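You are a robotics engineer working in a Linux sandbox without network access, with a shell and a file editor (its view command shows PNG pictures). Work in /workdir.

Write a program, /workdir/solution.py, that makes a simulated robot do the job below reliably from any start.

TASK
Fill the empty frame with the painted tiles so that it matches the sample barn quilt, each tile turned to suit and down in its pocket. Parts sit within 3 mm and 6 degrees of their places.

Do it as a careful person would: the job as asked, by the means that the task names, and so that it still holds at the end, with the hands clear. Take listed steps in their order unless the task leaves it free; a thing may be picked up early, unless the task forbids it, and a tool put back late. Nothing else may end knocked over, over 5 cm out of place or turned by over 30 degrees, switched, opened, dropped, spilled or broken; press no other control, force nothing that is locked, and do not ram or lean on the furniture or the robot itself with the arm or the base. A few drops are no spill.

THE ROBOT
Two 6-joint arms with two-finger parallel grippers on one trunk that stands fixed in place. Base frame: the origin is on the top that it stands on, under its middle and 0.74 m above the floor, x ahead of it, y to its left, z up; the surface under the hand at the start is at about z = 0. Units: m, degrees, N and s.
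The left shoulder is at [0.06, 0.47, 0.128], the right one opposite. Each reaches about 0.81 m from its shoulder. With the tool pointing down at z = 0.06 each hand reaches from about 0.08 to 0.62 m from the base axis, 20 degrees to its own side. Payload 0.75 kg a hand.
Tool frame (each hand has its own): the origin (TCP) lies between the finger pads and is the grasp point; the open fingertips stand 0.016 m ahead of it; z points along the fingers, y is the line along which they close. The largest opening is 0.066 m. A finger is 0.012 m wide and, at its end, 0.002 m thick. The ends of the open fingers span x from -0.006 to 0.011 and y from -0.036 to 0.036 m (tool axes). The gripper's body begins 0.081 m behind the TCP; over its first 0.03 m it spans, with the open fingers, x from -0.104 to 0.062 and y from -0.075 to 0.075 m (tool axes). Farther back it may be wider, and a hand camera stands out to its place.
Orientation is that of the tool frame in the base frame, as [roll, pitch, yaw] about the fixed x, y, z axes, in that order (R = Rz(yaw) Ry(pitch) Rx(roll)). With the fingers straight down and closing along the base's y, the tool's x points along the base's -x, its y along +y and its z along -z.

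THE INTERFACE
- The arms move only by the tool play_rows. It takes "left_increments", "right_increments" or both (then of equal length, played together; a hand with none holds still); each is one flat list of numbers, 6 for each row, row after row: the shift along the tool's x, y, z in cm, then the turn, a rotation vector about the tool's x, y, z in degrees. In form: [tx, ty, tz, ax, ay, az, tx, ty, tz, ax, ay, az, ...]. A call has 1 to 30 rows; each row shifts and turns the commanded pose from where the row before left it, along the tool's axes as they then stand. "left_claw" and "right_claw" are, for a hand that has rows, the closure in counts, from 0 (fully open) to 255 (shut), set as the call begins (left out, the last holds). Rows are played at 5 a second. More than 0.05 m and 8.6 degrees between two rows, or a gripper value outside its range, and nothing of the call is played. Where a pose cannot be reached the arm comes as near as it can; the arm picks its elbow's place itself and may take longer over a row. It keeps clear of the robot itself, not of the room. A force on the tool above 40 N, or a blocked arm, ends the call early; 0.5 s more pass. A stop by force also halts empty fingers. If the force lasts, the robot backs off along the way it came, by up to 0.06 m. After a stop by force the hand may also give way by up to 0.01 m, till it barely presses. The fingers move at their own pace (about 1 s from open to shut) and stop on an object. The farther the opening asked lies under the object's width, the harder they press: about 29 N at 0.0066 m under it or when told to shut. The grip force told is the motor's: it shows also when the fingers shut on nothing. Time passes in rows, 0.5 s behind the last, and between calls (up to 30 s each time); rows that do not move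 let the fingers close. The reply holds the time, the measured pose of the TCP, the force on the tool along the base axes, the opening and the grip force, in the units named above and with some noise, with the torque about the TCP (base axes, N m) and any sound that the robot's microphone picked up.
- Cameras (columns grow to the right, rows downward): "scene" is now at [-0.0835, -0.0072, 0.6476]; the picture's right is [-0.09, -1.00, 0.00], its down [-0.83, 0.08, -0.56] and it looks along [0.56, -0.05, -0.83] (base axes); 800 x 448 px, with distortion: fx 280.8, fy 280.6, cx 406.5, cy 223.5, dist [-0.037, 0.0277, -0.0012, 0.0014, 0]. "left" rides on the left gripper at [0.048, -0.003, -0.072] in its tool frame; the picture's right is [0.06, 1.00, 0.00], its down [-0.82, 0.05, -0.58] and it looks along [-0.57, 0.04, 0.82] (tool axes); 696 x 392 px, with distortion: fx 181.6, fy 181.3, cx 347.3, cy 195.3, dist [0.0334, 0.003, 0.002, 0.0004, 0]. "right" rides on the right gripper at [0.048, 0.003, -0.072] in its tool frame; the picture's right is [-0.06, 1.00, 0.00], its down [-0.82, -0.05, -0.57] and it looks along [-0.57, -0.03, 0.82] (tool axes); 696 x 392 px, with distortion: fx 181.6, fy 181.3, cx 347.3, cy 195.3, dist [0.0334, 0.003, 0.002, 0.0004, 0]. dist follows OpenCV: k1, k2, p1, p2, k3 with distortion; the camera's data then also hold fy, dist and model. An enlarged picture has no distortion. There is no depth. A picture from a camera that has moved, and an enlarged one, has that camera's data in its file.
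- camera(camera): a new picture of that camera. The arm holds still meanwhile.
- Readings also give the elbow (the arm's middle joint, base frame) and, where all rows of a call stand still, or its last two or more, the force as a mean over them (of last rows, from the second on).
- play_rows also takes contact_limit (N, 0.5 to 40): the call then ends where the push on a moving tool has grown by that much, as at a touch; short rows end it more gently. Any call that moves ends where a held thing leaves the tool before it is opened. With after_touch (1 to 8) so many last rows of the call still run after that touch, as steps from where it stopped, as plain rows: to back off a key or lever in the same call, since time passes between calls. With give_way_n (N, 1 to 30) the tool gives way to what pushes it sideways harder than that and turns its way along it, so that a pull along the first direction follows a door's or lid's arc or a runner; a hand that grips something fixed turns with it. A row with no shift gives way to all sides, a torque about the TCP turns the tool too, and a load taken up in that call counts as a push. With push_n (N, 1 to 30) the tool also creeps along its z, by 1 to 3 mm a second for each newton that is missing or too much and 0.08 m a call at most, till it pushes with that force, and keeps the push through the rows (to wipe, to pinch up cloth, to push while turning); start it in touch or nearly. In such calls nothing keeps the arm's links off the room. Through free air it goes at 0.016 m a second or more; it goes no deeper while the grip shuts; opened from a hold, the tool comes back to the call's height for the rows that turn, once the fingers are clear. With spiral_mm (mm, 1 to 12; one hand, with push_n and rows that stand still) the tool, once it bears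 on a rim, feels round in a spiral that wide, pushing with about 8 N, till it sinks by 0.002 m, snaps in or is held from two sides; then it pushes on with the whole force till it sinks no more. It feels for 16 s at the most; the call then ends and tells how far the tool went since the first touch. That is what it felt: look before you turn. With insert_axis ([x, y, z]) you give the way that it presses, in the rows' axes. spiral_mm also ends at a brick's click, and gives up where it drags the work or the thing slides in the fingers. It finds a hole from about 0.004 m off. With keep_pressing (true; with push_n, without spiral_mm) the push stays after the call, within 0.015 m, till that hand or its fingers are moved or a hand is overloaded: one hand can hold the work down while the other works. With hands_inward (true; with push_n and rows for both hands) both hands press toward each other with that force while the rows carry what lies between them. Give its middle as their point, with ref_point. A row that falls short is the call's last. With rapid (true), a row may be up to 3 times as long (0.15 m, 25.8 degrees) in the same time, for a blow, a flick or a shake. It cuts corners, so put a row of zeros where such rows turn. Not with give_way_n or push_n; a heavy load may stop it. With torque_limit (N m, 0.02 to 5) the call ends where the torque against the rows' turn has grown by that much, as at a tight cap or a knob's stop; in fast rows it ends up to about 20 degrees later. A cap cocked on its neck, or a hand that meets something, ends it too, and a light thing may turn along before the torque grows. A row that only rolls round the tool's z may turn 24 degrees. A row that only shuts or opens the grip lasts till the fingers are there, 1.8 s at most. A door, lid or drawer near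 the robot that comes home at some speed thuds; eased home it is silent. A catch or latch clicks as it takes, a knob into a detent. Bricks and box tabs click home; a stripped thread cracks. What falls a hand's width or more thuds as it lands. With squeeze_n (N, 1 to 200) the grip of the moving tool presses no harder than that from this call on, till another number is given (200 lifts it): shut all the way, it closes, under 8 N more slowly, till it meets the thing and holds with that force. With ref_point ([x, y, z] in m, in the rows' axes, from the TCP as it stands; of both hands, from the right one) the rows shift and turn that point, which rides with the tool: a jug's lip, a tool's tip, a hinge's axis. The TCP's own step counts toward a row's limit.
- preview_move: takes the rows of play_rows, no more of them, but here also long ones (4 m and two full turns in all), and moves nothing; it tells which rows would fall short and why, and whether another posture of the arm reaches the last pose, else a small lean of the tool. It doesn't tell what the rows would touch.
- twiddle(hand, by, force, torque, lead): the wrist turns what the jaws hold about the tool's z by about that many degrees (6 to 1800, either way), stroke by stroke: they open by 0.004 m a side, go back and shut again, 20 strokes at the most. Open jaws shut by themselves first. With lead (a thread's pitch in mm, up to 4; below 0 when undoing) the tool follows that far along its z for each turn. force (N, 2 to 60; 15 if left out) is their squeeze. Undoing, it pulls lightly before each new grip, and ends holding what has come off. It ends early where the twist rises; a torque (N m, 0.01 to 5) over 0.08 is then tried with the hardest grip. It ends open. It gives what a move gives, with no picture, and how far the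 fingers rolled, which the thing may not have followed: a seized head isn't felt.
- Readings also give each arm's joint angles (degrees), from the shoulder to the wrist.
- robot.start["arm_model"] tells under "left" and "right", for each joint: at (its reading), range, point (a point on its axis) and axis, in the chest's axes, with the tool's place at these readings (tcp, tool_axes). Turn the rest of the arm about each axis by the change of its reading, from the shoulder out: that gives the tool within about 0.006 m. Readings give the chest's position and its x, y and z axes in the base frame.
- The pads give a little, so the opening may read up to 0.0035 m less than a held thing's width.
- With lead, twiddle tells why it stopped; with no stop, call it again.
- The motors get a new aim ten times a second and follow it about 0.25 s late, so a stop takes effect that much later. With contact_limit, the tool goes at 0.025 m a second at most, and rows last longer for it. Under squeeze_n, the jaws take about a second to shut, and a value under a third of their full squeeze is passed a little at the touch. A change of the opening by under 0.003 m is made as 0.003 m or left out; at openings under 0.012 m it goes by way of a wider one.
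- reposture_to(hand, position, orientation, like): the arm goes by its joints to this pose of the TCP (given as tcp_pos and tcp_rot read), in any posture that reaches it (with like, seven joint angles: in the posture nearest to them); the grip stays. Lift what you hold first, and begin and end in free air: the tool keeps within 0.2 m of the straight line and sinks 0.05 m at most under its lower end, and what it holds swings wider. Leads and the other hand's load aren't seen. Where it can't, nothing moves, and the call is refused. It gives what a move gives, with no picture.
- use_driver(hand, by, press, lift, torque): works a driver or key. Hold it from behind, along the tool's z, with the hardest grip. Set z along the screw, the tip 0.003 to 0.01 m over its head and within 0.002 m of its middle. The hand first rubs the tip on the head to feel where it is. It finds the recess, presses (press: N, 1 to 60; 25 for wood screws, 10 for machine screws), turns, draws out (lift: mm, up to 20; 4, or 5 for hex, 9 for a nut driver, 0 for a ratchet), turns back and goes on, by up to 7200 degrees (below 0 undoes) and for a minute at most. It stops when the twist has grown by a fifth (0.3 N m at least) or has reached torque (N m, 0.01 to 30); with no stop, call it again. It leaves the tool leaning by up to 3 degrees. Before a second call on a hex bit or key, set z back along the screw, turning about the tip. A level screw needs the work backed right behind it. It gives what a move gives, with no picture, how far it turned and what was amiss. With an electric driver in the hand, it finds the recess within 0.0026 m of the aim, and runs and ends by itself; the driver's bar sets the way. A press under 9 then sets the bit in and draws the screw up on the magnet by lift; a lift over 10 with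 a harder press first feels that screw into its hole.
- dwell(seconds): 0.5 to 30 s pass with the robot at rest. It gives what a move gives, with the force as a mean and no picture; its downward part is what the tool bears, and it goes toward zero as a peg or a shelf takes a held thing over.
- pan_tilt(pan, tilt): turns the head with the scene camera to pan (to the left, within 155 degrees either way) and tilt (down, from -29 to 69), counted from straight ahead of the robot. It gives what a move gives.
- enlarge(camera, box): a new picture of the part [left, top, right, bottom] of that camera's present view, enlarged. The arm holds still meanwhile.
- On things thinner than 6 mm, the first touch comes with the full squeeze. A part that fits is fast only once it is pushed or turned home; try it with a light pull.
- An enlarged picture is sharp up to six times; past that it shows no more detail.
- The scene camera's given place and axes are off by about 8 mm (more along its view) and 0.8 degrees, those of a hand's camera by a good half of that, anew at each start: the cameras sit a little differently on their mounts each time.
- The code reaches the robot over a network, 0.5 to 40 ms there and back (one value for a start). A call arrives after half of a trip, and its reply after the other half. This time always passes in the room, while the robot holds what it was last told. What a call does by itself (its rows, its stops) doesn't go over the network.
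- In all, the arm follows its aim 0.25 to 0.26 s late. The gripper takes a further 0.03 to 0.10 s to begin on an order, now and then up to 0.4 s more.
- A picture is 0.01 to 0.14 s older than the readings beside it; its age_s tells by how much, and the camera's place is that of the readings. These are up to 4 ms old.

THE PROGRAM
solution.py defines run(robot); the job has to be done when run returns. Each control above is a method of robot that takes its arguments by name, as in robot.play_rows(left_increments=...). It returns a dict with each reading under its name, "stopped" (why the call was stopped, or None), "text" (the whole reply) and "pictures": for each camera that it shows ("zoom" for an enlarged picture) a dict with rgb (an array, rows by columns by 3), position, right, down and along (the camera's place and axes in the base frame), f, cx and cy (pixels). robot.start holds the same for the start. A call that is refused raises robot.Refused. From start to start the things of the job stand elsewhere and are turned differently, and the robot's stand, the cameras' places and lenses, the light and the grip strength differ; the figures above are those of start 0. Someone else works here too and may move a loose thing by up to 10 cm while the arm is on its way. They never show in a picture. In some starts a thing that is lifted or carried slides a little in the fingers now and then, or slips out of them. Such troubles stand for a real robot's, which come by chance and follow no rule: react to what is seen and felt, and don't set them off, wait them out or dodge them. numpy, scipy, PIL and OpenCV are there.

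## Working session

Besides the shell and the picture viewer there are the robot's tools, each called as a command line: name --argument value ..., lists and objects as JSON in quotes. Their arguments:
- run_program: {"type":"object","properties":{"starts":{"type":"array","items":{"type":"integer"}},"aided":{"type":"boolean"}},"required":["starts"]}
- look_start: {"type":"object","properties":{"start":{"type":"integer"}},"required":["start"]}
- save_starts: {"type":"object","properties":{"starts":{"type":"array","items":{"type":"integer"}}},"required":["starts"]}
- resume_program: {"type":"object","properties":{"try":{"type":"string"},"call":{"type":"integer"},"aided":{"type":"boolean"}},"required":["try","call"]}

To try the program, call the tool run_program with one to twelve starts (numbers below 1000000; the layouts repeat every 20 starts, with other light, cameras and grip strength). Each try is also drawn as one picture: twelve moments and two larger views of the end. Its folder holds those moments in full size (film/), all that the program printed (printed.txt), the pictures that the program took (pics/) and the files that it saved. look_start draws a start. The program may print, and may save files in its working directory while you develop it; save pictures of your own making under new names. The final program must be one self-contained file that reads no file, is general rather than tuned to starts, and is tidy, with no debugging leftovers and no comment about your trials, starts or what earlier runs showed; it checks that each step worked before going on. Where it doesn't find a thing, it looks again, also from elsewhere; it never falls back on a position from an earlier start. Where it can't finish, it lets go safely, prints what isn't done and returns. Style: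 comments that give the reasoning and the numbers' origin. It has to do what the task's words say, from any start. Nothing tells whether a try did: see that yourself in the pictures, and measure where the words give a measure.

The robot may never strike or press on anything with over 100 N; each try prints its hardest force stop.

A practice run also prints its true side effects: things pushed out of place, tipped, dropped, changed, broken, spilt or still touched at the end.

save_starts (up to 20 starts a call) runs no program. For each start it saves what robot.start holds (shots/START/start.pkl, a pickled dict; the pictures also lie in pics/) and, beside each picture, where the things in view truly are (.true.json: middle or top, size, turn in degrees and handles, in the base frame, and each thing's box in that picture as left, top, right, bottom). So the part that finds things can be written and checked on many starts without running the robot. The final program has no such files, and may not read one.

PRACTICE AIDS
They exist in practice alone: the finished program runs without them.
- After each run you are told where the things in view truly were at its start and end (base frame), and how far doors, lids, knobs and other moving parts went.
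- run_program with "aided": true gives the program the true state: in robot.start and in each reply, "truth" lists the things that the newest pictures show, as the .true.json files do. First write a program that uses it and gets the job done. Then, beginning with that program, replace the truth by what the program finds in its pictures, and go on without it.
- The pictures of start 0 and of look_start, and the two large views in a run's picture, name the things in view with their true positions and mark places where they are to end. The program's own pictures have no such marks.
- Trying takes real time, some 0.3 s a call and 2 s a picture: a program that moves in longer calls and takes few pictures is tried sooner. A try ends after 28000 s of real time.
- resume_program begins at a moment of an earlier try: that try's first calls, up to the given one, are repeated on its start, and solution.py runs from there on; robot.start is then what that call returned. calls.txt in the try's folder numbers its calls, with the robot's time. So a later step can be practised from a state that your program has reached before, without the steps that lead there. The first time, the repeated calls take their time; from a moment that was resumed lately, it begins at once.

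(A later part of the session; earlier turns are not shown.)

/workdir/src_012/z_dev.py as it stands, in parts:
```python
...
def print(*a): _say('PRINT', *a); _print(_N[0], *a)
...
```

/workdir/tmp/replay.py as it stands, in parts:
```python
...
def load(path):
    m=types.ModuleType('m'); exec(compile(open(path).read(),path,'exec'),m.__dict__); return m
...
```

run_program --starts '[45,34,39,42,35,51,32,38,33,27,23,46]'

```text
start 45: the program ran to its end; ended at 809 s after 394 calls; force stops 0; side effects: none; picture: runs/014_start45/film.png
truly, at the start (base frame, m): pink and yellow tile middle [0.334, 0.321, 0.018], turned 1.0 degrees; pink and yellow tile middle [0.474, 0.137, 0.018], turned -173.0 degrees; pink and yellow tile middle [0.18, -0.177, 0.015], turned 62.0 degrees; pink and yellow tile middle [0.408, 0.38, 0.018], turned 33.0 degrees; teal and cream tile middle [0.182, 0.211, 0.016], turned -37.0 degrees; teal and cream tile middle [0.258, 0.204, 0.018], turned 56.0 degrees; teal and cream tile middle [0.328, -0.368, 0.018], turned 161.0 degrees; teal and cream tile middle [0.307, -0.234, 0.018], turned -83.0 degrees; blue and cream tile middle [0.475, 0.075, 0.018], turned -101.0 degrees; blue and cream tile middle [0.354, 0.183, 0.018], turned -107.0 degrees; blue and cream tile middle [0.371, -0.17, 0.018], turned 30.0 degrees; blue and cream tile middle [0.177, 0.315, 0.015], turned -38.0 degrees; red and cream tile middle [0.508, 0.286, 0.018], turned 46.0 degrees; red and cream tile middle [0.442, -0.203, 0.018], turned 58.0 degrees; red and cream tile middle [0.185, -0.314, 0.016], turned -82.0 degrees; red and cream tile middle [0.263, -0.341, 0.018], turned -19.0 degrees
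truly, at the end (base frame, m): pink and yellow tile middle [0.339, 0.047, 0.024], turned 90.0 degrees; pink and yellow tile middle [0.295, 0.048, 0.024], turned 180.0 degrees; pink and yellow tile middle [0.339, 0.003, 0.024], turned 0.0 degrees; pink and yellow tile middle [0.294, 0.004, 0.024], turned -90.0 degrees; teal and cream tile middle [0.339, 0.091, 0.024], turned 90.0 degrees; teal and cream tile middle [0.251, 0.049, 0.024], turned 180.0 degrees; teal and cream tile middle [0.383, 0.004, 0.024], turned 0.0 degrees; teal and cream tile middle [0.294, -0.04, 0.024], turned -90.0 degrees; blue and cream tile middle [0.383, 0.047, 0.024], turned -90.0 degrees; blue and cream tile middle [0.295, 0.092, 0.024], turned 0.0 degrees; blue and cream tile middle [0.339, -0.04, 0.024], turned 180.0 degrees; blue and cream tile middle [0.251, 0.005, 0.024], turned 90.0 degrees; red and cream tile middle [0.383, 0.091, 0.024], turned -180.0 degrees; red and cream tile middle [0.25, -0.04, 0.024], turned 0.0 degrees; red and cream tile middle [0.251, 0.093, 0.024], turned -90.0 degrees; red and cream tile middle [0.382, -0.04, 0.024], turned 90.0 degrees
77 Looking again: the teal tile is not where it was
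394 The quilt is complete.
calls 394 real 2233 cpu 38 INSERT 16 TRY 16 SETDOWN 2 INSPECT 0 survey 3

start 34: the program ran to its end; ended at 797 s after 392 calls; force stops 0; side effects: none; picture: runs/014_start34/film.png
truly, at the start (base frame, m): pink and yellow tile middle [0.341, 0.388, 0.018], turned -56.0 degrees; pink and yellow tile middle [0.331, 0.297, 0.018], turned -85.0 degrees; pink and yellow tile middle [0.47, -0.04, 0.018], turned -33.0 degrees; pink and yellow tile middle [0.196, 0.24, 0.018], turned -13.0 degrees; teal and cream tile middle [0.177, 0.1, 0.014], turned 177.0 degrees; teal and cream tile middle [0.47, 0.401, 0.018], turned 55.0 degrees; teal and cream tile middle [0.509, -0.19, 0.018], turned 146.0 degrees; teal and cream tile middle [0.304, -0.382, 0.016], turned 157.0 degrees; blue and cream tile middle [0.345, -0.293, 0.018], turned -101.0 degrees; blue and cream tile middle [0.483, 0.119, 0.018], turned 151.0 degrees; blue and cream tile middle [0.391, -0.129, 0.018], turned -157.0 degrees; blue and cream tile middle [0.47, 0.274, 0.018], turned -155.0 degrees; red and cream tile middle [0.406, 0.303, 0.018], turned -74.0 degrees; red and cream tile middle [0.501, -0.311, 0.018], turned -59.0 degrees; red and cream tile middle [0.194, -0.287, 0.018], turned -10.0 degrees; red and cream tile middle [0.25, -0.219, 0.018], turned -144.0 degrees
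truly, at the end (base frame, m): pink and yellow tile middle [0.337, 0.048, 0.024], turned 90.0 degrees; pink and yellow tile middle [0.293, 0.048, 0.024], turned -180.0 degrees; pink and yellow tile middle [0.337, 0.005, 0.024], turned 0.0 degrees; pink and yellow tile middle [0.293, 0.005, 0.024], turned -90.0 degrees; teal and cream tile middle [0.249, 0.048, 0.024], turned -180.0 degrees; teal and cream tile middle [0.337, 0.092, 0.024], turned 90.0 degrees; teal and cream tile middle [0.294, -0.039, 0.024], turned -90.0 degrees; teal and cream tile middle [0.381, 0.005, 0.024], turned 0.0 degrees; blue and cream tile middle [0.337, -0.039, 0.024], turned -180.0 degrees; blue and cream tile middle [0.293, 0.092, 0.024], turned 0.0 degrees; blue and cream tile middle [0.249, 0.004, 0.024], turned 90.0 degrees; blue and cream tile middle [0.381, 0.048, 0.024], turned -90.0 degrees; red and cream tile middle [0.381, 0.092, 0.024], turned -180.0 degrees; red and cream tile middle [0.249, -0.04, 0.024], turned 0.0 degrees; red and cream tile middle [0.249, 0.092, 0.024], turned -90.0 degrees; red and cream tile middle [0.381, -0.039, 0.024], turned 90.0 degrees
358 Looking again: the tile does not lie flat in its pocket
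392 The quilt is complete.
calls 392 real 2228 cpu 33 INSERT 17 TRY 18 SETDOWN 1 INSPECT 1 survey 3

start 39: the program ran to its end; ended at 760 s after 378 calls; force stops 0; side effects: none; picture: runs/014_start39/film.png
truly, at the start (base frame, m): pink and yellow tile middle [0.282, 0.272, 0.018], turned 38.0 degrees; pink and yellow tile middle [0.211, 0.158, 0.018], turned 7.0 degrees; pink and yellow tile middle [0.441, -0.441, 0.018], turned -118.0 degrees; pink and yellow tile middle [0.486, -0.152, 0.018], turned -28.0 degrees; teal and cream tile middle [0.315, 0.115, 0.018], turned -161.0 degrees; teal and cream tile middle [0.476, 0.028, 0.018], turned 5.0 degrees; teal and cream tile middle [0.495, -0.22, 0.018], turned -96.0 degrees; teal and cream tile middle [0.196, -0.34, 0.018], turned -50.0 degrees; blue and cream tile middle [0.204, -0.229, 0.018], turned 116.0 degrees; blue and cream tile middle [0.187, 0.233, 0.017], turned 162.0 degrees; blue and cream tile middle [0.381, -0.328, 0.018], turned -59.0 degrees; blue and cream tile middle [0.185, 0.078, 0.016], turned -179.0 degrees; red and cream tile middle [0.478, 0.172, 0.018], turned 59.0 degrees; red and cream tile middle [0.49, -0.319, 0.018], turned 106.0 degrees; red and cream tile middle [0.221, -0.417, 0.018], turned 89.0 degrees; red and cream tile middle [0.422, -0.239, 0.018], turned -177.0 degrees
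truly, at the end (base frame, m): pink and yellow tile middle [0.338, -0.053, 0.024], turned 90.0 degrees; pink and yellow tile middle [0.294, -0.053, 0.024], turned 180.0 degrees; pink and yellow tile middle [0.339, -0.097, 0.024], turned 0.0 degrees; pink and yellow tile middle [0.295, -0.097, 0.024], turned -90.0 degrees; teal and cream tile middle [0.25, -0.053, 0.024], turned 180.0 degrees; teal and cream tile middle [0.338, -0.009, 0.024], turned 90.0 degrees; teal and cream tile middle [0.382, -0.097, 0.024], turned 0.0 degrees; teal and cream tile middle [0.294, -0.141, 0.024], turned -90.0 degrees; blue and cream tile middle [0.25, -0.096, 0.024], turned 90.0 degrees; blue and cream tile middle [0.295, -0.009, 0.024], turned 0.0 degrees; blue and cream tile middle [0.382, -0.053, 0.024], turned -90.0 degrees; blue and cream tile middle [0.339, -0.141, 0.024], turned -180.0 degrees; red and cream tile middle [0.251, -0.009, 0.024], turned -90.0 degrees; red and cream tile middle [0.251, -0.141, 0.024], turned 0.0 degrees; red and cream tile middle [0.382, -0.14, 0.024], turned 90.0 degrees; red and cream tile middle [0.382, -0.009, 0.024], turned -180.0 degrees
90 Looking again: the red tile is not where it was
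236 Looking again: the tile has shifted too far in the fingers
378 The quilt is complete.
calls 378 real 2152 cpu 43 INSERT 17 TRY 16 SETDOWN 2 INSPECT 0 survey 4

start 42: the program ran to its end; ended at 700 s after 356 calls; force stops 0; side effects: none; picture: runs/014_start42/film.png
truly, at the start (base frame, m): pink and yellow tile middle [0.433, 0.322, 0.018], turned -76.0 degrees; pink and yellow tile middle [0.497, 0.275, 0.018], turned -116.0 degrees; pink and yellow tile middle [0.203, -0.335, 0.018], turned 86.0 degrees; pink and yellow tile middle [0.44, 0.074, 0.018], turned -62.0 degrees; teal and cream tile middle [0.375, 0.177, 0.018], turned 85.0 degrees; teal and cream tile middle [0.453, 0.177, 0.018], turned -19.0 degrees; teal and cream tile middle [0.41, -0.243, 0.018], turned 147.0 degrees; teal and cream tile middle [0.331, -0.438, 0.018], turned 47.0 degrees; blue and cream tile middle [0.355, -0.358, 0.018], turned 41.0 degrees; blue and cream tile middle [0.258, 0.257, 0.018], turned 65.0 degrees; blue and cream tile middle [0.47, -0.466, 0.018], turned -50.0 degrees; blue and cream tile middle [0.244, 0.117, 0.018], turned 61.0 degrees; red and cream tile middle [0.523, 0.157, 0.015], turned 155.0 degrees; red and cream tile middle [0.336, -0.224, 0.018], turned 106.0 degrees; red and cream tile middle [0.473, -0.138, 0.018], turned 81.0 degrees; red and cream tile middle [0.466, -0.314, 0.018], turned -174.0 degrees
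truly, at the end (base frame, m): pink and yellow tile middle [0.294, -0.053, 0.024], turned 180.0 degrees; pink and yellow tile middle [0.339, -0.053, 0.024], turned 90.0 degrees; pink and yellow tile middle [0.339, -0.097, 0.024], turned 0.0 degrees; pink and yellow tile middle [0.295, -0.097, 0.024], turned -90.0 degrees; teal and cream tile middle [0.25, -0.052, 0.024], turned 180.0 degrees; teal and cream tile middle [0.339, -0.009, 0.024], turned 90.0 degrees; teal and cream tile middle [0.294, -0.141, 0.024], turned -90.0 degrees; teal and cream tile middle [0.383, -0.097, 0.024], turned 0.0 degrees; blue and cream tile middle [0.383, -0.053, 0.024], turned -90.0 degrees; blue and cream tile middle [0.295, -0.009, 0.024], turned 0.0 degrees; blue and cream tile middle [0.339, -0.141, 0.024], turned 180.0 degrees; blue and cream tile middle [0.25, -0.096, 0.024], turned 90.0 degrees; red and cream tile middle [0.383, -0.009, 0.024], turned 180.0 degrees; red and cream tile middle [0.25, -0.008, 0.024], turned -90.0 degrees; red and cream tile middle [0.382, -0.141, 0.024], turned 90.0 degrees; red and cream tile middle [0.25, -0.141, 0.024], turned 0.0 degrees
356 The quilt is complete.
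calls 356 real 1983 cpu 30 INSERT 16 TRY 16 SETDOWN 1 INSPECT 0 survey 2

start 35: the program ran to its end; ended at 2067 s after 966 calls; force stops 0; side effects: none; picture: runs/014_start35/film.png
truly, at the start (base frame, m): pink and yellow tile middle [0.51, 0.323, 0.018], turned 178.0 degrees; pink and yellow tile middle [0.355, 0.322, 0.018], turned 74.0 degrees; pink and yellow tile middle [0.466, 0.051, 0.018], turned -75.0 degrees; pink and yellow tile middle [0.525, 0.192, 0.015], turned -97.0 degrees; teal and cream tile middle [0.487, -0.07, 0.018], turned 123.0 degrees; teal and cream tile middle [0.45, 0.197, 0.018], turned 74.0 degrees; teal and cream tile middle [0.284, -0.392, 0.018], turned 57.0 degrees; teal and cream tile middle [0.408, -0.488, 0.015], turned -9.0 degrees; blue and cream tile middle [0.361, -0.235, 0.018], turned -78.0 degrees; blue and cream tile middle [0.343, 0.073, 0.018], turned -157.0 degrees; blue and cream tile middle [0.463, -0.412, 0.018], turned -32.0 degrees; blue and cream tile middle [0.442, 0.315, 0.018], turned 155.0 degrees; red and cream tile middle [0.194, 0.216, 0.018], turned 75.0 degrees; red and cream tile middle [0.202, -0.365, 0.018], turned 107.0 degrees; red and cream tile middle [0.395, -0.423, 0.018], turned -164.0 degrees; red and cream tile middle [0.295, -0.284, 0.018], turned -1.0 degrees
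truly, at the end (base frame, m): pink and yellow tile middle [0.294, -0.053, 0.024], turned 180.0 degrees; pink and yellow tile middle [0.338, -0.053, 0.024], turned 90.0 degrees; pink and yellow tile middle [0.145, -0.101, 0.009], turned 180.0 degrees; pink and yellow tile middle [0.338, -0.097, 0.024], turned 0.0 degrees; teal and cream tile middle [0.25, -0.053, 0.024], turned 180.0 degrees; teal and cream tile middle [0.294, -0.141, 0.024], turned -90.0 degrees; teal and cream tile middle [0.382, -0.097, 0.024], turned 0.0 degrees; teal and cream tile middle [0.339, -0.009, 0.024], turned 90.0 degrees; blue and cream tile middle [0.382, -0.053, 0.024], turned -90.0 degrees; blue and cream tile middle [0.25, -0.097, 0.024], turned 90.0 degrees; blue and cream tile middle [0.338, -0.141, 0.024], turned 180.0 degrees; blue and cream tile middle [0.294, -0.009, 0.024], turned 0.0 degrees; red and cream tile middle [0.382, -0.009, 0.024], turned 180.0 degrees; red and cream tile middle [0.147, -0.01, 0.009], turned 89.0 degrees; red and cream tile middle [0.25, -0.009, 0.024], turned -90.0 degrees; red and cream tile middle [0.382, -0.141, 0.024], turned 90.0 degrees
48 Looking again: the right arm stopped: out of reach
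100 Looking again: the blue tile is not where it was
225 Looking again: the tile has shifted too far in the fingers
417 Looking again: the tile has shifted too far in the fingers
554 Looking again: no tile in reach for the empty pockets
590 Looking again: no tile in reach for the empty pockets
628 Looking again: no tile in reach for the empty pockets
665 Looking again: no tile in reach for the empty pockets
702 Looking again: no tile in reach for the empty pockets
740 Looking again: no tile in reach for the empty pockets
777 Looking again: no tile in reach for the empty pockets
814 Looking again: no tile in reach for the empty pockets
851 Looking again: no tile in reach for the empty pockets
888 Looking again: no tile in reach for the empty pockets
925 Looking again: no tile in reach for the empty pockets
962 Looking again: no tile in reach for the empty pockets
966 Not done: pockets (row, column) [(2, 2), (3, 3)].
calls 966 real 5220 cpu 145 INSERT 16 TRY 17 SETDOWN 6 INSPECT 36 survey 16

start 51: the program ran to its end; ended at 865 s after 438 calls; force stops 0; side effects: none; picture: runs/014_start51/film.png
truly, at the start (base frame, m): pink and yellow tile middle [0.504, 0.281, 0.018], turned 31.0 degrees; pink and yellow tile middle [0.492, 0.014, 0.018], turned -78.0 degrees; pink and yellow tile middle [0.479, 0.082, 0.018], turned 30.0 degrees; pink and yellow tile middle [0.364, 0.101, 0.018], turned 138.0 degrees; teal and cream tile middle [0.177, -0.152, 0.014], turned 100.0 degrees; teal and cream tile middle [0.385, 0.245, 0.018], turned -56.0 degrees; teal and cream tile middle [0.227, -0.245, 0.018], turned -44.0 degrees; teal and cream tile middle [0.313, -0.434, 0.018], turned -125.0 degrees; blue and cream tile middle [0.505, -0.415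, 0.018], turned 29.0 degrees; blue and cream tile middle [0.47, -0.12, 0.018], turned 106.0 degrees; blue and cream tile middle [0.302, -0.316, 0.018], turned -177.0 degrees; blue and cream tile middle [0.229, 0.154, 0.018], turned 78.0 degrees; red and cream tile middle [0.336, 0.176, 0.018], turned -52.0 degrees; red and cream tile middle [0.416, -0.436, 0.018], turned -166.0 degrees; red and cream tile middle [0.351, -0.234, 0.018], turned 168.0 degrees; red and cream tile middle [0.232, -0.402, 0.018], turned -26.0 degrees
truly, at the end (base frame, m): pink and yellow tile middle [0.338, -0.054, 0.024], turned 90.0 degrees; pink and yellow tile middle [0.294, -0.097, 0.024], turned -90.0 degrees; pink and yellow tile middle [0.338, -0.097, 0.024], turned 0.0 degrees; pink and yellow tile middle [0.294, -0.054, 0.024], turned -180.0 degrees; teal and cream tile middle [0.25, -0.055, 0.024], turned -180.0 degrees; teal and cream tile middle [0.337, -0.009, 0.024], turned 90.0 degrees; teal and cream tile middle [0.294, -0.142, 0.024], turned -90.0 degrees; teal and cream tile middle [0.383, -0.097, 0.024], turned 0.0 degrees; blue and cream tile middle [0.25, -0.098, 0.024], turned 90.0 degrees; blue and cream tile middle [0.382, -0.053, 0.024], turned -90.0 degrees; blue and cream tile middle [0.339, -0.142, 0.024], turned -180.0 degrees; blue and cream tile middle [0.293, -0.01, 0.024], turned 0.0 degrees; red and cream tile middle [0.25, -0.011, 0.024], turned -90.0 degrees; red and cream tile middle [0.383, -0.141, 0.024], turned 90.0 degrees; red and cream tile middle [0.25, -0.142, 0.024], turned 0.0 degrees; red and cream tile middle [0.382, -0.01, 0.024], turned -180.0 degrees
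38 Looking again: the red tile is not where it was
159 Looking again: the tile has shifted too far in the fingers
438 The quilt is complete.
calls 438 real 2432 cpu 45 INSERT 17 TRY 19 SETDOWN 3 INSPECT 0 survey 4

start 32: the program ran to its end; ended at 920 s after 446 calls; force stops 0; side effects: none; picture: runs/014_start32/film.png
truly, at the start (base frame, m): pink and yellow tile middle [0.346, 0.115, 0.018], turned 11.0 degrees; pink and yellow tile middle [0.261, 0.278, 0.018], turned -32.0 degrees; pink and yellow tile middle [0.179, -0.225, 0.015], turned 139.0 degrees; pink and yellow tile middle [0.451, 0.331, 0.016], turned -90.0 degrees; teal and cream tile middle [0.523, 0.215, 0.015], turned -93.0 degrees; teal and cream tile middle [0.196, 0.093, 0.018], turned -6.0 degrees; teal and cream tile middle [0.489, -0.249, 0.018], turned 69.0 degrees; teal and cream tile middle [0.348, -0.275, 0.018], turned -89.0 degrees; blue and cream tile middle [0.487, -0.033, 0.018], turned 52.0 degrees; blue and cream tile middle [0.419, 0.259, 0.018], turned 67.0 degrees; blue and cream tile middle [0.51, -0.345, 0.018], turned 47.0 degrees; blue and cream tile middle [0.507, 0.144, 0.018], turned -27.0 degrees; red and cream tile middle [0.368, 0.192, 0.018], turned -58.0 degrees; red and cream tile middle [0.222, -0.388, 0.018], turned 101.0 degrees; red and cream tile middle [0.449, -0.431, 0.018], turned -115.0 degrees; red and cream tile middle [0.259, -0.31, 0.018], turned 81.0 degrees
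truly, at the end (base frame, m): pink and yellow tile middle [0.337, -0.049, 0.024], turned 90.0 degrees; pink and yellow tile middle [0.293, -0.092, 0.024], turned -90.0 degrees; pink and yellow tile middle [0.337, -0.092, 0.024], turned 0.0 degrees; pink and yellow tile middle [0.293, -0.048, 0.024], turned 180.0 degrees; teal and cream tile middle [0.248, -0.048, 0.024], turned 180.0 degrees; teal and cream tile middle [0.337, -0.005, 0.024], turned 90.0 degrees; teal and cream tile middle [0.293, -0.136, 0.024], turned -90.0 degrees; teal and cream tile middle [0.38, -0.093, 0.024], turned 0.0 degrees; blue and cream tile middle [0.381, -0.049, 0.024], turned -90.0 degrees; blue and cream tile middle [0.293, -0.004, 0.024], turned 0.0 degrees; blue and cream tile middle [0.336, -0.136, 0.024], turned 180.0 degrees; blue and cream tile middle [0.248, -0.091, 0.024], turned 90.0 degrees; red and cream tile middle [0.381, -0.005, 0.024], turned 180.0 degrees; red and cream tile middle [0.249, -0.004, 0.024], turned -90.0 degrees; red and cream tile middle [0.249, -0.136, 0.024], turned 0.0 degrees; red and cream tile middle [0.38, -0.136, 0.024], turned 90.0 degrees
43 Looking again: the red tile is not where it was
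446 The quilt is complete.
calls 446 real 2533 cpu 38 INSERT 16 TRY 19 SETDOWN 3 INSPECT 0 survey 3

start 38: the program ran to its end; ended at 815 s after 410 calls; force stops 0; side effects: none; picture: runs/014_start38/film.png
truly, at the start (base frame, m): pink and yellow tile middle [0.414, 0.287, 0.018], turned -120.0 degrees; pink and yellow tile middle [0.204, 0.201, 0.018], turned 29.0 degrees; pink and yellow tile middle [0.415, -0.371, 0.018], turned 73.0 degrees; pink and yellow tile middle [0.482, 0.064, 0.018], turned 33.0 degrees; teal and cream tile middle [0.3, 0.433, 0.016], turned -100.0 degrees; teal and cream tile middle [0.483, 0.238, 0.018], turned 69.0 degrees; teal and cream tile middle [0.423, -0.243, 0.018], turned -145.0 degrees; teal and cream tile middle [0.355, -0.15, 0.018], turned -113.0 degrees; blue and cream tile middle [0.5, -0.295, 0.018], turned 116.0 degrees; blue and cream tile middle [0.495, 0.318, 0.018], turned -100.0 degrees; blue and cream tile middle [0.22, -0.311, 0.018], turned -103.0 degrees; blue and cream tile middle [0.212, 0.3, 0.018], turned 91.0 degrees; red and cream tile middle [0.392, 0.201, 0.018], turned 105.0 degrees; red and cream tile middle [0.177, -0.221, 0.015], turned -121.0 degrees; red and cream tile middle [0.262, -0.209, 0.018], turned -66.0 degrees; red and cream tile middle [0.334, -0.31, 0.018], turned -31.0 degrees
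truly, at the end (base frame, m): pink and yellow tile middle [0.338, 0.047, 0.024], turned 90.0 degrees; pink and yellow tile middle [0.294, 0.047, 0.024], turned 180.0 degrees; pink and yellow tile middle [0.295, 0.003, 0.024], turned -90.0 degrees; pink and yellow tile middle [0.339, 0.004, 0.024], turned 0.0 degrees; teal and cream tile middle [0.251, 0.047, 0.024], turned 180.0 degrees; teal and cream tile middle [0.339, 0.091, 0.024], turned 90.0 degrees; teal and cream tile middle [0.383, 0.003, 0.024], turned 0.0 degrees; teal and cream tile middle [0.294, -0.041, 0.024], turned -90.0 degrees; blue and cream tile middle [0.25, 0.004, 0.024], turned 90.0 degrees; blue and cream tile middle [0.294, 0.091, 0.024], turned -1.0 degrees; blue and cream tile middle [0.339, -0.04, 0.024], turned 180.0 degrees; blue and cream tile middle [0.383, 0.047, 0.024], turned -90.0 degrees; red and cream tile middle [0.382, 0.091, 0.024], turned 180.0 degrees; red and cream tile middle [0.25, -0.041, 0.024], turned 0.0 degrees; red and cream tile middle [0.25, 0.092, 0.024], turned -90.0 degrees; red and cream tile middle [0.382, -0.041, 0.024], turned 90.0 degrees
73 Looking again: the teal tile is not where it was
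410 The quilt is complete.
calls 410 real 2283 cpu 38 INSERT 16 TRY 18 SETDOWN 2 INSPECT 0 survey 3

start 33: the program ran to its end; ended at 866 s after 433 calls; force stops 0; side effects: none; picture: runs/014_start33/film.png
truly, at the start (base frame, m): pink and yellow tile middle [0.363, 0.348, 0.018], turned 172.0 degrees; pink and yellow tile middle [0.182, 0.379, 0.015], turned 153.0 degrees; pink and yellow tile middle [0.345, -0.296, 0.018], turned -19.0 degrees; pink and yellow tile middle [0.508, 0.223, 0.018], turned -148.0 degrees; teal and cream tile middle [0.438, 0.207, 0.018], turned 158.0 degrees; teal and cream tile middle [0.46, 0.337, 0.018], turned -56.0 degrees; teal and cream tile middle [0.282, -0.218, 0.018], turned 88.0 degrees; teal and cream tile middle [0.506, -0.302, 0.018], turned 130.0 degrees; blue and cream tile middle [0.203, -0.258, 0.018], turned -147.0 degrees; blue and cream tile middle [0.178, 0.187, 0.015], turned 129.0 degrees; blue and cream tile middle [0.48, -0.034, 0.018], turned -111.0 degrees; blue and cream tile middle [0.251, 0.113, 0.018], turned 92.0 degrees; red and cream tile middle [0.479, 0.048, 0.018], turned -9.0 degrees; red and cream tile middle [0.351, -0.188, 0.018], turned 7.0 degrees; red and cream tile middle [0.28, -0.424, 0.018], turned -114.0 degrees; red and cream tile middle [0.229, -0.341, 0.018], turned -94.0 degrees
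truly, at the end (base frame, m): pink and yellow tile middle [0.339, 0.001, 0.024], turned 90.0 degrees; pink and yellow tile middle [0.294, -0.044, 0.024], turned -90.0 degrees; pink and yellow tile middle [0.338, -0.043, 0.024], turned 0.0 degrees; pink and yellow tile middle [0.294, 0.001, 0.024], turned 180.0 degrees; teal and cream tile middle [0.25, 0.001, 0.024], turned 180.0 degrees; teal and cream tile middle [0.339, 0.045, 0.024], turned 90.0 degrees; teal and cream tile middle [0.382, -0.043, 0.024], turned 0.0 degrees; teal and cream tile middle [0.294, -0.087, 0.024], turned -90.0 degrees; blue and cream tile middle [0.338, -0.087, 0.024], turned 180.0 degrees; blue and cream tile middle [0.295, 0.045, 0.024], turned 0.0 degrees; blue and cream tile middle [0.383, 0.0, 0.024], turned -90.0 degrees; blue and cream tile middle [0.25, -0.042, 0.024], turned 90.0 degrees; red and cream tile middle [0.25, 0.045, 0.024], turned -90.0 degrees; red and cream tile middle [0.25, -0.087, 0.024], turned 0.0 degrees; red and cream tile middle [0.382, -0.087, 0.024], turned 90.0 degrees; red and cream tile middle [0.383, 0.045, 0.024], turned 180.0 degrees
103 Looking again: the teal tile is not where it was
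146 Looking again: the tile does not lie flat in its pocket
433 The quilt is complete.
calls 433 real 2356 cpu 48 INSERT 17 TRY 18 SETDOWN 3 INSPECT 1 survey 4

start 27: the program ran to its end; ended at 681 s after 341 calls; force stops 0; side effects: none; picture: runs/014_start27/film.png
truly, at the start (base frame, m): pink and yellow tile middle [0.354, 0.178, 0.018], turned -130.0 degrees; pink and yellow tile middle [0.499, 0.297, 0.018], turned 33.0 degrees; pink and yellow tile middle [0.372, -0.317, 0.018], turned 115.0 degrees; pink and yellow tile middle [0.296, 0.316, 0.018], turned -162.0 degrees; teal and cream tile middle [0.444, 0.082, 0.018], turned 116.0 degrees; teal and cream tile middle [0.482, -0.036, 0.018], turned 70.0 degrees; teal and cream tile middle [0.262, -0.434, 0.018], turned 4.0 degrees; teal and cream tile middle [0.434, -0.225, 0.018], turned -92.0 degrees; blue and cream tile middle [0.331, -0.405, 0.018], turned 87.0 degrees; blue and cream tile middle [0.225, 0.272, 0.018], turned 123.0 degrees; blue and cream tile middle [0.207, -0.221, 0.018], turned 122.0 degrees; blue and cream tile middle [0.416, 0.281, 0.018], turned 143.0 degrees; red and cream tile middle [0.494, -0.195, 0.018], turned -165.0 degrees; red and cream tile middle [0.457, -0.449, 0.018], turned -26.0 degrees; red and cream tile middle [0.204, -0.388, 0.018], turned 76.0 degrees; red and cream tile middle [0.48, -0.327, 0.018], turned -85.0 degrees
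truly, at the end (base frame, m): pink and yellow tile middle [0.34, -0.052, 0.024], turned 89.0 degrees; pink and yellow tile middle [0.295, -0.095, 0.024], turned -90.0 degrees; pink and yellow tile middle [0.339, -0.096, 0.024], turned 0.0 degrees; pink and yellow tile middle [0.295, -0.052, 0.024], turned 180.0 degrees; teal and cream tile middle [0.339, -0.008, 0.024], turned 90.0 degrees; teal and cream tile middle [0.251, -0.051, 0.024], turned 180.0 degrees; teal and cream tile middle [0.383, -0.096, 0.024], turned 0.0 degrees; teal and cream tile middle [0.294, -0.14, 0.024], turned -90.0 degrees; blue and cream tile middle [0.339, -0.14, 0.024], turned 179.0 degrees; blue and cream tile middle [0.296, -0.008, 0.024], turned 0.0 degrees; blue and cream tile middle [0.383, -0.052, 0.024], turned -90.0 degrees; blue and cream tile middle [0.251, -0.095, 0.024], turned 90.0 degrees; red and cream tile middle [0.384, -0.008, 0.024], turned 180.0 degrees; red and cream tile middle [0.251, -0.139, 0.024], turned 0.0 degrees; red and cream tile middle [0.251, -0.007, 0.024], turned -90.0 degrees; red and cream tile middle [0.383, -0.14, 0.024], turned 90.0 degrees
341 The quilt is complete.
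calls 341 real 1964 cpu 28 INSERT 16 TRY 16 SETDOWN 0 INSPECT 0 survey 2

start 23: the program ran to its end; ended at 744 s after 377 calls; force stops 0; side effects: none; picture: runs/014_start23/film.png
truly, at the start (base frame, m): pink and yellow tile middle [0.443, 0.206, 0.018], turned -78.0 degrees; pink and yellow tile middle [0.498, -0.006, 0.018], turned 15.0 degrees; pink and yellow tile middle [0.468, -0.194, 0.018], turned 167.0 degrees; pink and yellow tile middle [0.377, 0.183, 0.018], turned 172.0 degrees; teal and cream tile middle [0.353, 0.341, 0.015], turned 36.0 degrees; teal and cream tile middle [0.27, 0.169, 0.018], turned -162.0 degrees; teal and cream tile middle [0.196, -0.299, 0.018], turned -51.0 degrees; teal and cream tile middle [0.37, -0.307, 0.018], turned 13.0 degrees; blue and cream tile middle [0.375, -0.231, 0.018], turned -96.0 degrees; blue and cream tile middle [0.177, 0.173, 0.014], turned 99.0 degrees; blue and cream tile middle [0.5, -0.462, 0.018], turned 152.0 degrees; blue and cream tile middle [0.31, 0.065, 0.018], turned 96.0 degrees; red and cream tile middle [0.426, 0.333, 0.016], turned -118.0 degrees; red and cream tile middle [0.309, -0.218, 0.018], turned 135.0 degrees; red and cream tile middle [0.516, -0.274, 0.017], turned 157.0 degrees; red and cream tile middle [0.511, -0.358, 0.018], turned 42.0 degrees
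truly, at the end (base frame, m): pink and yellow tile middle [0.294, -0.052, 0.024], turned 180.0 degrees; pink and yellow tile middle [0.294, -0.096, 0.024], turned -90.0 degrees; pink and yellow tile middle [0.338, -0.096, 0.024], turned 0.0 degrees; pink and yellow tile middle [0.338, -0.052, 0.024], turned 89.0 degrees; teal and cream tile middle [0.338, -0.008, 0.024], turned 90.0 degrees; teal and cream tile middle [0.25, -0.052, 0.024], turned 180.0 degrees; teal and cream tile middle [0.294, -0.14, 0.024], turned -90.0 degrees; teal and cream tile middle [0.382, -0.096, 0.024], turned 0.0 degrees; blue and cream tile middle [0.382, -0.052, 0.024], turned -90.0 degrees; blue and cream tile middle [0.249, -0.095, 0.024], turned 90.0 degrees; blue and cream tile middle [0.337, -0.14, 0.024], turned 180.0 degrees; blue and cream tile middle [0.294, -0.008, 0.024], turned 0.0 degrees; red and cream tile middle [0.25, -0.007, 0.024], turned -90.0 degrees; red and cream tile middle [0.25, -0.14, 0.024], turned 0.0 degrees; red and cream tile middle [0.382, -0.008, 0.024], turned 180.0 degrees; red and cream tile middle [0.382, -0.14, 0.024], turned 90.0 degrees
240 Looking again: the right arm stopped: stopped in row 6 (right hand): the held thing left the tool; the commanded pose is now the measured one
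377 The quilt is complete.
calls 377 real 2148 cpu 37 INSERT 17 TRY 17 SETDOWN 1 INSPECT 0 survey 3

start 46: the program ran to its end; ended at 720 s after 365 calls; force stops 0; side effects: none; picture: runs/014_start46/film.png
truly, at the start (base frame, m): pink and yellow tile middle [0.467, 0.037, 0.018], turned 174.0 degrees; pink and yellow tile middle [0.326, 0.333, 0.016], turned 35.0 degrees; pink and yellow tile middle [0.493, -0.035, 0.018], turned -13.0 degrees; pink and yellow tile middle [0.51, 0.336, 0.015], turned 128.0 degrees; teal and cream tile middle [0.196, 0.088, 0.018], turned 98.0 degrees; teal and cream tile middle [0.317, 0.239, 0.018], turned 145.0 degrees; teal and cream tile middle [0.327, -0.243, 0.018], turned 165.0 degrees; teal and cream tile middle [0.285, -0.353, 0.018], turned 78.0 degrees; blue and cream tile middle [0.187, -0.239, 0.017], turned -68.0 degrees; blue and cream tile middle [0.391, 0.178, 0.018], turned 172.0 degrees; blue and cream tile middle [0.489, -0.35, 0.018], turned -77.0 degrees; blue and cream tile middle [0.394, 0.3, 0.018], turned -32.0 degrees; red and cream tile middle [0.489, 0.152, 0.018], turned 52.0 degrees; red and cream tile middle [0.499, -0.249, 0.018], turned 16.0 degrees; red and cream tile middle [0.456, -0.119, 0.018], turned 94.0 degrees; red and cream tile middle [0.489, -0.416, 0.018], turned 143.0 degrees
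truly, at the end (base frame, m): pink and yellow tile middle [0.337, -0.097, 0.024], turned 0.0 degrees; pink and yellow tile middle [0.292, -0.054, 0.024], turned 180.0 degrees; pink and yellow tile middle [0.293, -0.098, 0.024], turned -90.0 degrees; pink and yellow tile middle [0.337, -0.054, 0.024], turned 90.0 degrees; teal and cream tile middle [0.249, -0.054, 0.024], turned 180.0 degrees; teal and cream tile middle [0.337, -0.009, 0.024], turned 90.0 degrees; teal and cream tile middle [0.293, -0.141, 0.024], turned -90.0 degrees; teal and cream tile middle [0.381, -0.098, 0.024], turned 0.0 degrees; blue and cream tile middle [0.337, -0.142, 0.024], turned 180.0 degrees; blue and cream tile middle [0.248, -0.098, 0.024], turned 90.0 degrees; blue and cream tile middle [0.381, -0.054, 0.024], turned -90.0 degrees; blue and cream tile middle [0.293, -0.009, 0.024], turned 0.0 degrees; red and cream tile middle [0.249, -0.009, 0.024], turned -90.0 degrees; red and cream tile middle [0.248, -0.142, 0.024], turned 0.0 degrees; red and cream tile middle [0.381, -0.01, 0.024], turned 180.0 degrees; red and cream tile middle [0.381, -0.142, 0.024], turned 90.0 degrees
365 The quilt is complete.
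calls 365 real 2016 cpu 28 INSERT 16 TRY 16 SETDOWN 2 INSPECT 0 survey 2
```

```bash
cd /workdir; ls runs/014_start35; grep -n "PICK\|INSERT\|PRINT\|SETDOWN\|survey\|STOPPED" runs/014_start35/trace.txt | cut -c1-250 | head -80; python - <<'E'
import pickle,glob,re
for d in sorted(glob.glob('runs/014_*')):
    st,log=pickle.load(open(d+'/log.pkl','rb'))
    for i,(n,k,r) in enumerate(log):
        for l in r['text'].split('\n'):
            if re.search('leant|out of reach|thud|sound|struck|touch',l): print(d,i+1,l[:230])
E
```

```text
calls.txt
film
film.png
log.pkl
pics
printed.txt
solution.py
trace.txt
30:43 survey 0 16 r188,229,19/2 p348,336,19/2 b435,330,20/2 p504,339,20/1 b337,87,25/1 t442,212,25/1 p518,207,24/15 r296,-271,26/3 b362,-221,26/3 b469,-400,28/3 r204,-354,26/3 r403,-414,24/3 t286,-379,29/2 t486,-54,26/4 t414,-479,26/14 p461,65,27/1
31:43 PICK right red [ 204. -354.   26.] tilt 3 0 20 t 97.5
37:48 PRINT Looking again: the right arm stopped: out of reach
45:63 survey 0 16 r189,229,18/2 p348,336,19/2 b435,330,20/2 t442,212,25/1 b337,87,25/1 p504,339,20/1 p517,207,24/15 r296,-271,26/3 b362,-221,26/3 b469,-400,28/3 r204,-354,26/3 r403,-413,25/3 t486,-54,26/4 t286,-379,29/2 t414,-479,26/14 p461,65,27/1
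46:63 PICK right red [ 204. -354.   26.] tilt 3 1 20 t 139.0
54:69 SETDOWN
61:76 PICK left red [189. 229.  18.] tilt 2 1 10 t 165.0
70:84 INSERT (0, 0) left lean 10 yaw 90
86:94 PICK right blue [ 469. -400.   28.] tilt 3 0 0 t 203.1
92:100 PRINT Looking again: the blue tile is not where it was
110:128 survey 1 14 p348,336,19/2 b436,330,20/2 p504,339,20/2 t443,212,24/1 b337,87,26/1 p518,207,24/15 r296,-271,26/3 b445,-340,28/3 b362,-221,26/3 t286,-380,28/2 r402,-413,25/3 t486,-54,26/4 t414,-478,27/14 p460,66,27/1
111:128 PICK right blue [ 362. -221.   26.] tilt 3 0 0 t 280.1
119:134 INSERT (0, 1) right lean 0 yaw 90
137:146 PICK right teal [ 286. -380.   28.] tilt 2 1 0 t 311.8
145:152 INSERT (0, 2) right lean 0 yaw -90
164:165 PICK right red [ 296. -271.   26.] tilt 3 0 0 t 347.5
171:172 INSERT (0, 3) right lean 0 yaw -90
187:183 PICK left teal [443. 212.  24.] tilt 1 1 0 t 386.2
196:190 INSERT (1, 0) left lean 0 yaw 0
246:225 PRINT Looking again: the tile has shifted too far in the fingers
247:225 SETDOWN
275:260 survey 4 11 t142,-7,31/2 p348,336,20/2 b435,330,20/2 b338,87,25/1 p504,339,20/1 p519,207,23/14 b445,-340,28/3 t487,-54,25/4 r402,-413,26/3 t413,-478,27/14 p460,65,26/0
276:260 PICK right teal [ 413. -478.   27.] tilt 14 3 10 t 543.1
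283:266 INSERT (1, 0) right lean 10 yaw -180
300:278 PICK left pink [348. 336.  20.] tilt 2 0 -10 t 576.3
308:286 INSERT (1, 1) left lean -10 yaw -90
326:298 PICK left pink [519. 207.  23.] tilt 14 1 20 t 616.5
333:305 SETDOWN
340:313 PICK right pink [140.  88.  17.] tilt 0 1 0 t 650.9
348:321 INSERT (1, 2) right lean 0 yaw -90
365:333 PICK right blue [ 445. -340.   28.] tilt 3 0 0 t 695.3
372:340 INSERT (1, 3) right lean 0 yaw 0
391:354 PICK left blue [435. 330.  20.] tilt 2 0 0 t 741.2
399:361 INSERT (2, 0) left lean 0 yaw -180
417:374 PICK left pink [504. 339.  20.] tilt 1 1 10 t 780.5
424:381 INSERT (2, 1) left lean 10 yaw 90
440:392 PICK left pink [460.  65.  26.] tilt 0 0 20 t 817.8
448:399 SETDOWN
455:406 PICK right pink [140.  90.  17.] tilt 0 0 0 t 846.2
463:414 INSERT (2, 2) right lean 0 yaw 90
468:417 PRINT Looking again: the tile has shifted too far in the fingers
469:417 SETDOWN
504:453 survey 7 7 t142,-7,31/2 b338,87,25/1 t486,-54,26/3 r403,-413,25/3 p290,-40,33/1 p334,-83,32/0 p334,-39,33/1
517:461 PICK right teal [142.  -7.  31.] tilt 2 1 0 t 979.5
525:467 INSERT (2, 3) right lean 0 yaw -180
544:481 PICK right red [ 403. -413.   25.] tilt 3 1 0 t 1018.5
551:487 INSERT (3, 0) right lean 0 yaw -180
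568:498 PICK right teal [486. -54.  26.] tilt 3 1 -30 t 1048.5
576:506 SETDOWN
583:513 PICK right teal [142.  10.  35.] tilt 3 0 0 t 1081.2
590:520 INSERT (3, 1) right lean 0 yaw 0
610:534 PICK left blue [338.  87.  25.] tilt 1 0 -10 t 1118.6
619:541 INSERT (3, 2) left lean -10 yaw -90
637:554 PRINT Looking again: no tile in reach for the empty pockets
669:582 survey 11 3 p289,-40,33/1 p334,-38,34/1 p334,-82,32/1
682:590 PRINT Looking again: no tile in reach for the empty pockets
714:619 survey 11 3 p289,-40,33/0 p334,-82,32/1 p334,-39,33/0
727:628 PRINT Looking again: no tile in reach for the empty pockets
760:657 survey 11 3 p289,-40,33/1 p334,-39,33/1 p334,-82,32/0
773:665 PRINT Looking again: no tile in reach for the empty pockets
805:694 survey 11 3 p289,-40,33/1 p334,-39,34/1 p334,-82,32/1
818:702 PRINT Looking again: no tile in reach for the empty pockets
851:731 survey 11 3 p289,-40,33/1 p333,-82,32/1 p334,-39,33/0
864:740 PRINT Looking again: no tile in reach for the empty pockets
897:769 survey 11 3 p289,-40,33/0 p334,-39,33/1 p334,-82,32/0
910:777 PRINT Looking again: no tile in reach for the empty pockets
942:806 survey 11 3 p289,-40,34/0 p334,-39,34/1 p334,-82,32/1
955:814 PRINT Looking again: no tile in reach for the empty pockets
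988:843 survey 11 3 p289,-40,33/1 p334,-39,33/0 p334,-82,32/1
1001:851 PRINT Looking again: no tile in reach for the empty pockets
1034:880 survey 11 3 p289,-40,33/1 p334,-39,32/1 p334,-82,33/0
1047:888 PRINT Looking again: no tile in reach for the empty pockets
1079:917 survey 11 3 p289,-40,33/1 p334,-39,33/0 p334,-82,32/1
1092:925 PRINT Looking again: no tile in reach for the empty pockets
1124:954 survey 11 3 p289,-40,33/0 p334,-39,33/1 p334,-82,32/1
1137:962 PRINT Looking again: no tile in reach for the empty pockets
1139:966 PRINT Not done: pockets (row, column) [(2, 2), (3, 3)].
runs/014_start35 48 right hand out of reach, approached as far as the arm can: row 3 (row 3: the arm would meet the robot's body; short by 0.003 m and 0.0 degrees)
```

```bash
cd /workdir && cat tmp/pics.py; sed -n 1,60p runs/014_start35/trace.txt | cut -c1-200; sed -n 555,585p runs/014_start35/calls.txt | tr '\n' ';'
```

```text
import sys,cv2,glob; sys.path.insert(0,'tmp')
from plot import grid
def files(run):
    calls=[int(l.split()[0]) for l in open(run+'/calls.txt') if l.split()[-1] in('enlarge','camera')]
    F=sorted((f for f in glob.glob(run+'/pics/*.png') if '/000_' not in f),key=lambda f:int(f.split('/')[-1].split('_')[0]))
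    return dict(zip(calls,F))
if __name__=='__main__':
    ims=[];F=files(sys.argv[1])
    for i in sys.argv[2].split(','):
        im=cv2.resize(cv2.imread(F[int(i)]),(696,390)); cv2.putText(im,i,(5,20),0,.7,(0,255,0),2); ims.append(im)
    grid(ims,2,sys.argv[3] if len(sys.argv)>3 else 'tmp/a.png')
7   move l [330. 300. 160.] err [-0.4 -0.3 -0.4  0.1  0.2  0.2] el 108 F [0.3, -1.3, 2.6] gap 66.1  2
8 fingers True [ 45.76   3.56 -85.89]
9   move l [292.  -1. 150.] err [ 0.3  0.1 -1.  -0.1 -0.1 -0. ] el 48 F [-5.3, 12.1, -3.4] gap 66.1  2
10   frame l 0.87 309 [ 6.4 -8.5 -0.7 -0.9  3.9  6.9]
11   move l [312.  19. 100.] err [ 0.2 -0.2  1.1  0.1  0.1  0.2] el 74 F [6.3, -10.1, 0.6] gap 66.1  2
12   frame l 0.87 318 [-2.5 -4.8  0.7 -0.5  0.4  0.1]
13   move l [354.   3.  80.] err [ 0.8  0.4 -0.7  0.3  0.1  0.2] el 37 F [-8.7, 12.3, -2.4] gap 66.1  2
14   frame l 0.82 211 [ 0.4 -1.7  0.7 -0.1 -0.4  0.1]
16   move l [262. -31.  70.] err [ 0.4  0.2 -0.1 -0.1  0.2 -0.2] el 62 F [5.9, -10.8, -0.4] gap 66.1  2
17   frame l 0.83 193 [-2.   1.  -0.4  0.2 -0.   0. ]
19   move l [330. 420. 240.] err [-0.1 -0.9  0.7 -0.2 -0.2  0. ] el 98 F [0.3, -0.3, -4.3] gap 66.1  2
19 cal [-11.1   7.9  -7.3  -0.   -0.2  -0.7] [-1.34  0.09 -3.77 -0.19] [ 2.6 -0.8 -1.6  0.2  0.1  6.5] [-1.81  0.84 -2.1 ]
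20   move r [ 330. -300.  160.] err [ 0.9 -0.6  0.5 -0.1 -0.1  0.3] el 107 F [0.6, -0.2, 2.8] gap 66.1  2
21 fingers True [ 41.86   4.1  -95.3 ]
22   move r [ 292. -121.  150.] err [0.5 0.5 0.1 0.3 0.  0.2] el 86 F [-4.3, -7.1, -2.3] gap 66.1  2
23   frame r 0.88 314 [  3.7 -16.    2.5   1.3   2.9  -3.8]
24   move r [ 312. -141.  100.] err [-0.1  0.7  1.7  0.2  0.  -0. ] el 106 F [5.9, 5.9, 1.1] gap 66.1  2
25   frame r 0.89 317 [-5.3  1.1 -1.7 -0.9  0.5  0.5]
26   move r [ 362. -111.   80.] err [-0.1 -0.1 -0.1 -0.1  0.  -0.3] el 82 F [-4.0, -4.7, -1.6] gap 66.1  2
27   frame r 0.86 248 [-1.8  1.1 -1.6  0.2 -0.5  0. ]
29   move r [262. -91.  70.] err [-0.8  1.3  1.7  0.2 -0.1 -0.1] el 103 F [3.8, 3.5, -1.5] gap 66.1  2
30   frame r 0.91 216 [-0.1 -0.1 -0.2 -0.1  0.3  0.1]
31   move r [ 330. -420.  240.] err [ 0.7  0.7 -0.3  0.1  0.1 -0.2] el 100 F [-5.3, 0.5, -4.9] gap 66.1  2
31 cal [-5.2 12.6  0.2 -0.3 -0.4  1.2] [ 0.54 -0.38 -1.79 -0.84] [ 3.3 -0.5  0.5  0.4 -0.6 -2.3] [-0.09 -0.2   0.31]
37   move l [360. 460. 120.] err [-0.3 -1.8  0.3 -0.1  0.2 -0.1] el 114 F [0.7, -0.7, 3.8] gap 66.1  2
39   move l [470. 270. 120.] err [-0.6  1.3 -1.7  0.1  0.1 -0.1] el 74 F [-8.4, 4.1, -1.4] gap 66.1  4
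41   move l [420.  80. 120.] err [-1.1 -0.4  0.6 -0.2  0.1 -0.2] el 41 F [-10.6, 11.4, -3.6] gap 66.1  3
42     tile 0.84 69 [ 0.7 -0.8  0.1 -0.5 -0.8 -2.4] z 27.1
43   move l [330. 420. 240.] err [-0.9  0.3  2.  -0.  -0.4  0. ] el 98 F [5.3, -1.2, 2.3] gap 66.1  2
43 survey 0 16 r188,229,19/2 p348,336,19/2 b435,330,20/2 p504,339,20/1 b337,87,25/1 t442,212,25/1 p518,207,24/15 r296,-271,26/3 b362,-221,26/3 b469,-400,28/3 r204,-354,26/3 r403,-414,24/3 t286,-379,29
43 PICK right red [ 204. -354.   26.] tilt 3 0 20 t 97.5
44   move r [ 204. -354.   70.] err [ 0.8 -1.5  0.4 -0.2 -0.2  0.1] el 148 F [4.2, 0.9, -1.0] gap 55.9  3
45     tile 0.0 0 [0. 0. 0. 0. 0. 0.] z 25.9
45     tile 1.0 50 [-0.3 -0.4  0.8  0.7  2.  -0.2] z 26.7
46   move r [ 201. -353.   36.] err [ 0.9  0.4 -0.5  0.1 -0.1 -0.2] el 152 F [0.9, 0.1, 3.8] gap 55.9  1
47     tile 1.0 50 [-0.1 -0.   0.5  1.7 -1.4  0. ] z 27.2
48 PRINT Looking again: the right arm stopped: out of reach
49   move r [ 202. -353.  100.] err [-1.9 -1.9 -0.7 -0.3  0.2  0.1] el 144 F [-0.6, -0.1, -4.2] gap 55.9  2
52   move r [ 330. -420.  240.] err [-0.2 -0.1  0.1  0.3  0.1  0.1] el 100 F [-4.4, -0.3, -5.2] gap 55.9  3
57   move l [360. 460. 120.] err [-0.3 -0.8 -0.4  0.1 -0.  -0.1] el 114 F [-0.3, -0.1, 3.8] gap 66.1  2
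59   move l [470. 270. 120.] err [-1.3  0.1 -0.9 -0.1  0.2  0.2] el 74 F [-7.9, 3.9, -3.0] gap 66.1  4
61   move l [420.  80. 120.] err [-2.2  0.   1.2 -0.2 -0.  -0.1] el 42 F [-10.0, 10.8, -4.6] gap 66.1  3
62     tile 0.84 69 [ 0.8 -0.7  0.2 -0.3 -0.7 -2.5] z 27.2
63   move l [330. 420. 240.] err [-0.1  1.1 -0.3  0.1 -0.1  0. ] el 98 F [5.4, -1.7, 1.0] gap 66.1  2
63 survey 0 16 r189,229,18/2 p348,336,19/2 b435,330,20/2 t442,212,25/1 b337,87,25/1 p504,339,20/1 p517,207,24/15 r296,-271,26/3 b362,-221,26/3 b469,-400,28/3 r204,-354,26/3 r403,-413,25/3 t486,-54,26/
63 PICK right red [ 204. -354.   26.] tilt 3 1 20 t 139.0
64   move r [ 204. -354.   70.] err [ 0.5  0.9 -0.6 -0.  -0.  -0. ] el 133 F [6.5, 1.7, 0.9] gap 55.9  3
65     tile 0.0 0 [0. 0. 0. 0. 0. 0.] z 26.0
65     tile 1.0 50 [-0.1  0.7  0.8  1.9  1.3 -0.2] z 26.7
66   move r [ 201. -352.   36.] err [-0.3  0.7  0.6  0.1  0.1 -0.1] el 137 F [1.9, 1.4, 3.7] gap 55.9  1
67     tile 1.0 50 [-0.1  0.1  0.1  0.4 -1.1 -0.1] z 26.9
68   move r [ 201. -352.   21.] err [-0.2 -0.2 -0.2  0.1  0.2  0.2] el 139 F [1.3, 0.7, 3.8] gap 55.9 fine 1
69   claw 0 38.8 33.0 [ 200.6 -352.2   19.8]
69 SETDOWN
71   move r [140.   0.  24.] err [-1.5  0.6 -0.9  0.1  0.1  0.3] el 82 F [0.4, 2.4, 2.3] gap 38.8  5
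72     tile 1.0 37 [ 0.1 -0.2  0.6 -0.1  0.1 -0.2] z 29.7
72   held [ 2.  -0.2 -6.5] change [ 0.1 -0.2 -0.6 -0.   0.1  0.2] 
73   move r [140.   0.   6.] err [-1.4  1.5  5.1  0.2  0.5 -0.3] el 83 F [0.9, -0.6, 12.3] gap 38.8 fine 1
75   claw 52 51.7 0.0 [138.4   1.8  11.5]
76   move r [138.   2.  39.] err [ 0.8  0.2 -1.3  0.2  0.1 -0.1] el 81 F [0.8, 0.2, -5.3] gap 51.7  2
555 1165.1 s play_rows;556 1165.9 s reposture_to;557 1166.6 s reposture_to;558 1166.7 s enlarge;559 1168.5 s enlarge;560 1169.1 s enlarge;561 1172.6 s play_rows;562 1172.6 s enlarge;563 1176.6 s play_rows;564 1176.6 s enlarge;565 1180.4 s play_rows;566 1180.4 s enlarge;567 1184.0 s play_rows;568 1184.0 s enlarge;569 1188.3 s play_rows;570 1188.4 s enlarge;571 1192.9 s play_rows;572 1195.9 s play_rows;573 1195.9 s enlarge;574 1200.0 s play_rows;575 1200.1 s enlarge;576 1203.8 s play_rows;577 1203.8 s enlarge;578 1207.4 s play_rows;579 1207.4 s enlarge;580 1212.0 s play_rows;581 1212.0 s enlarge;582 1216.5 s play_rows;583 1223.1 s play_rows;584 1224.5 s play_rows;585 1224.5 s enlarge;
```

```bash
cd /workdir && python tmp/pics.py runs/014_start35 4,5,558,559,560,568,579,581
```

```text
(no output)
```

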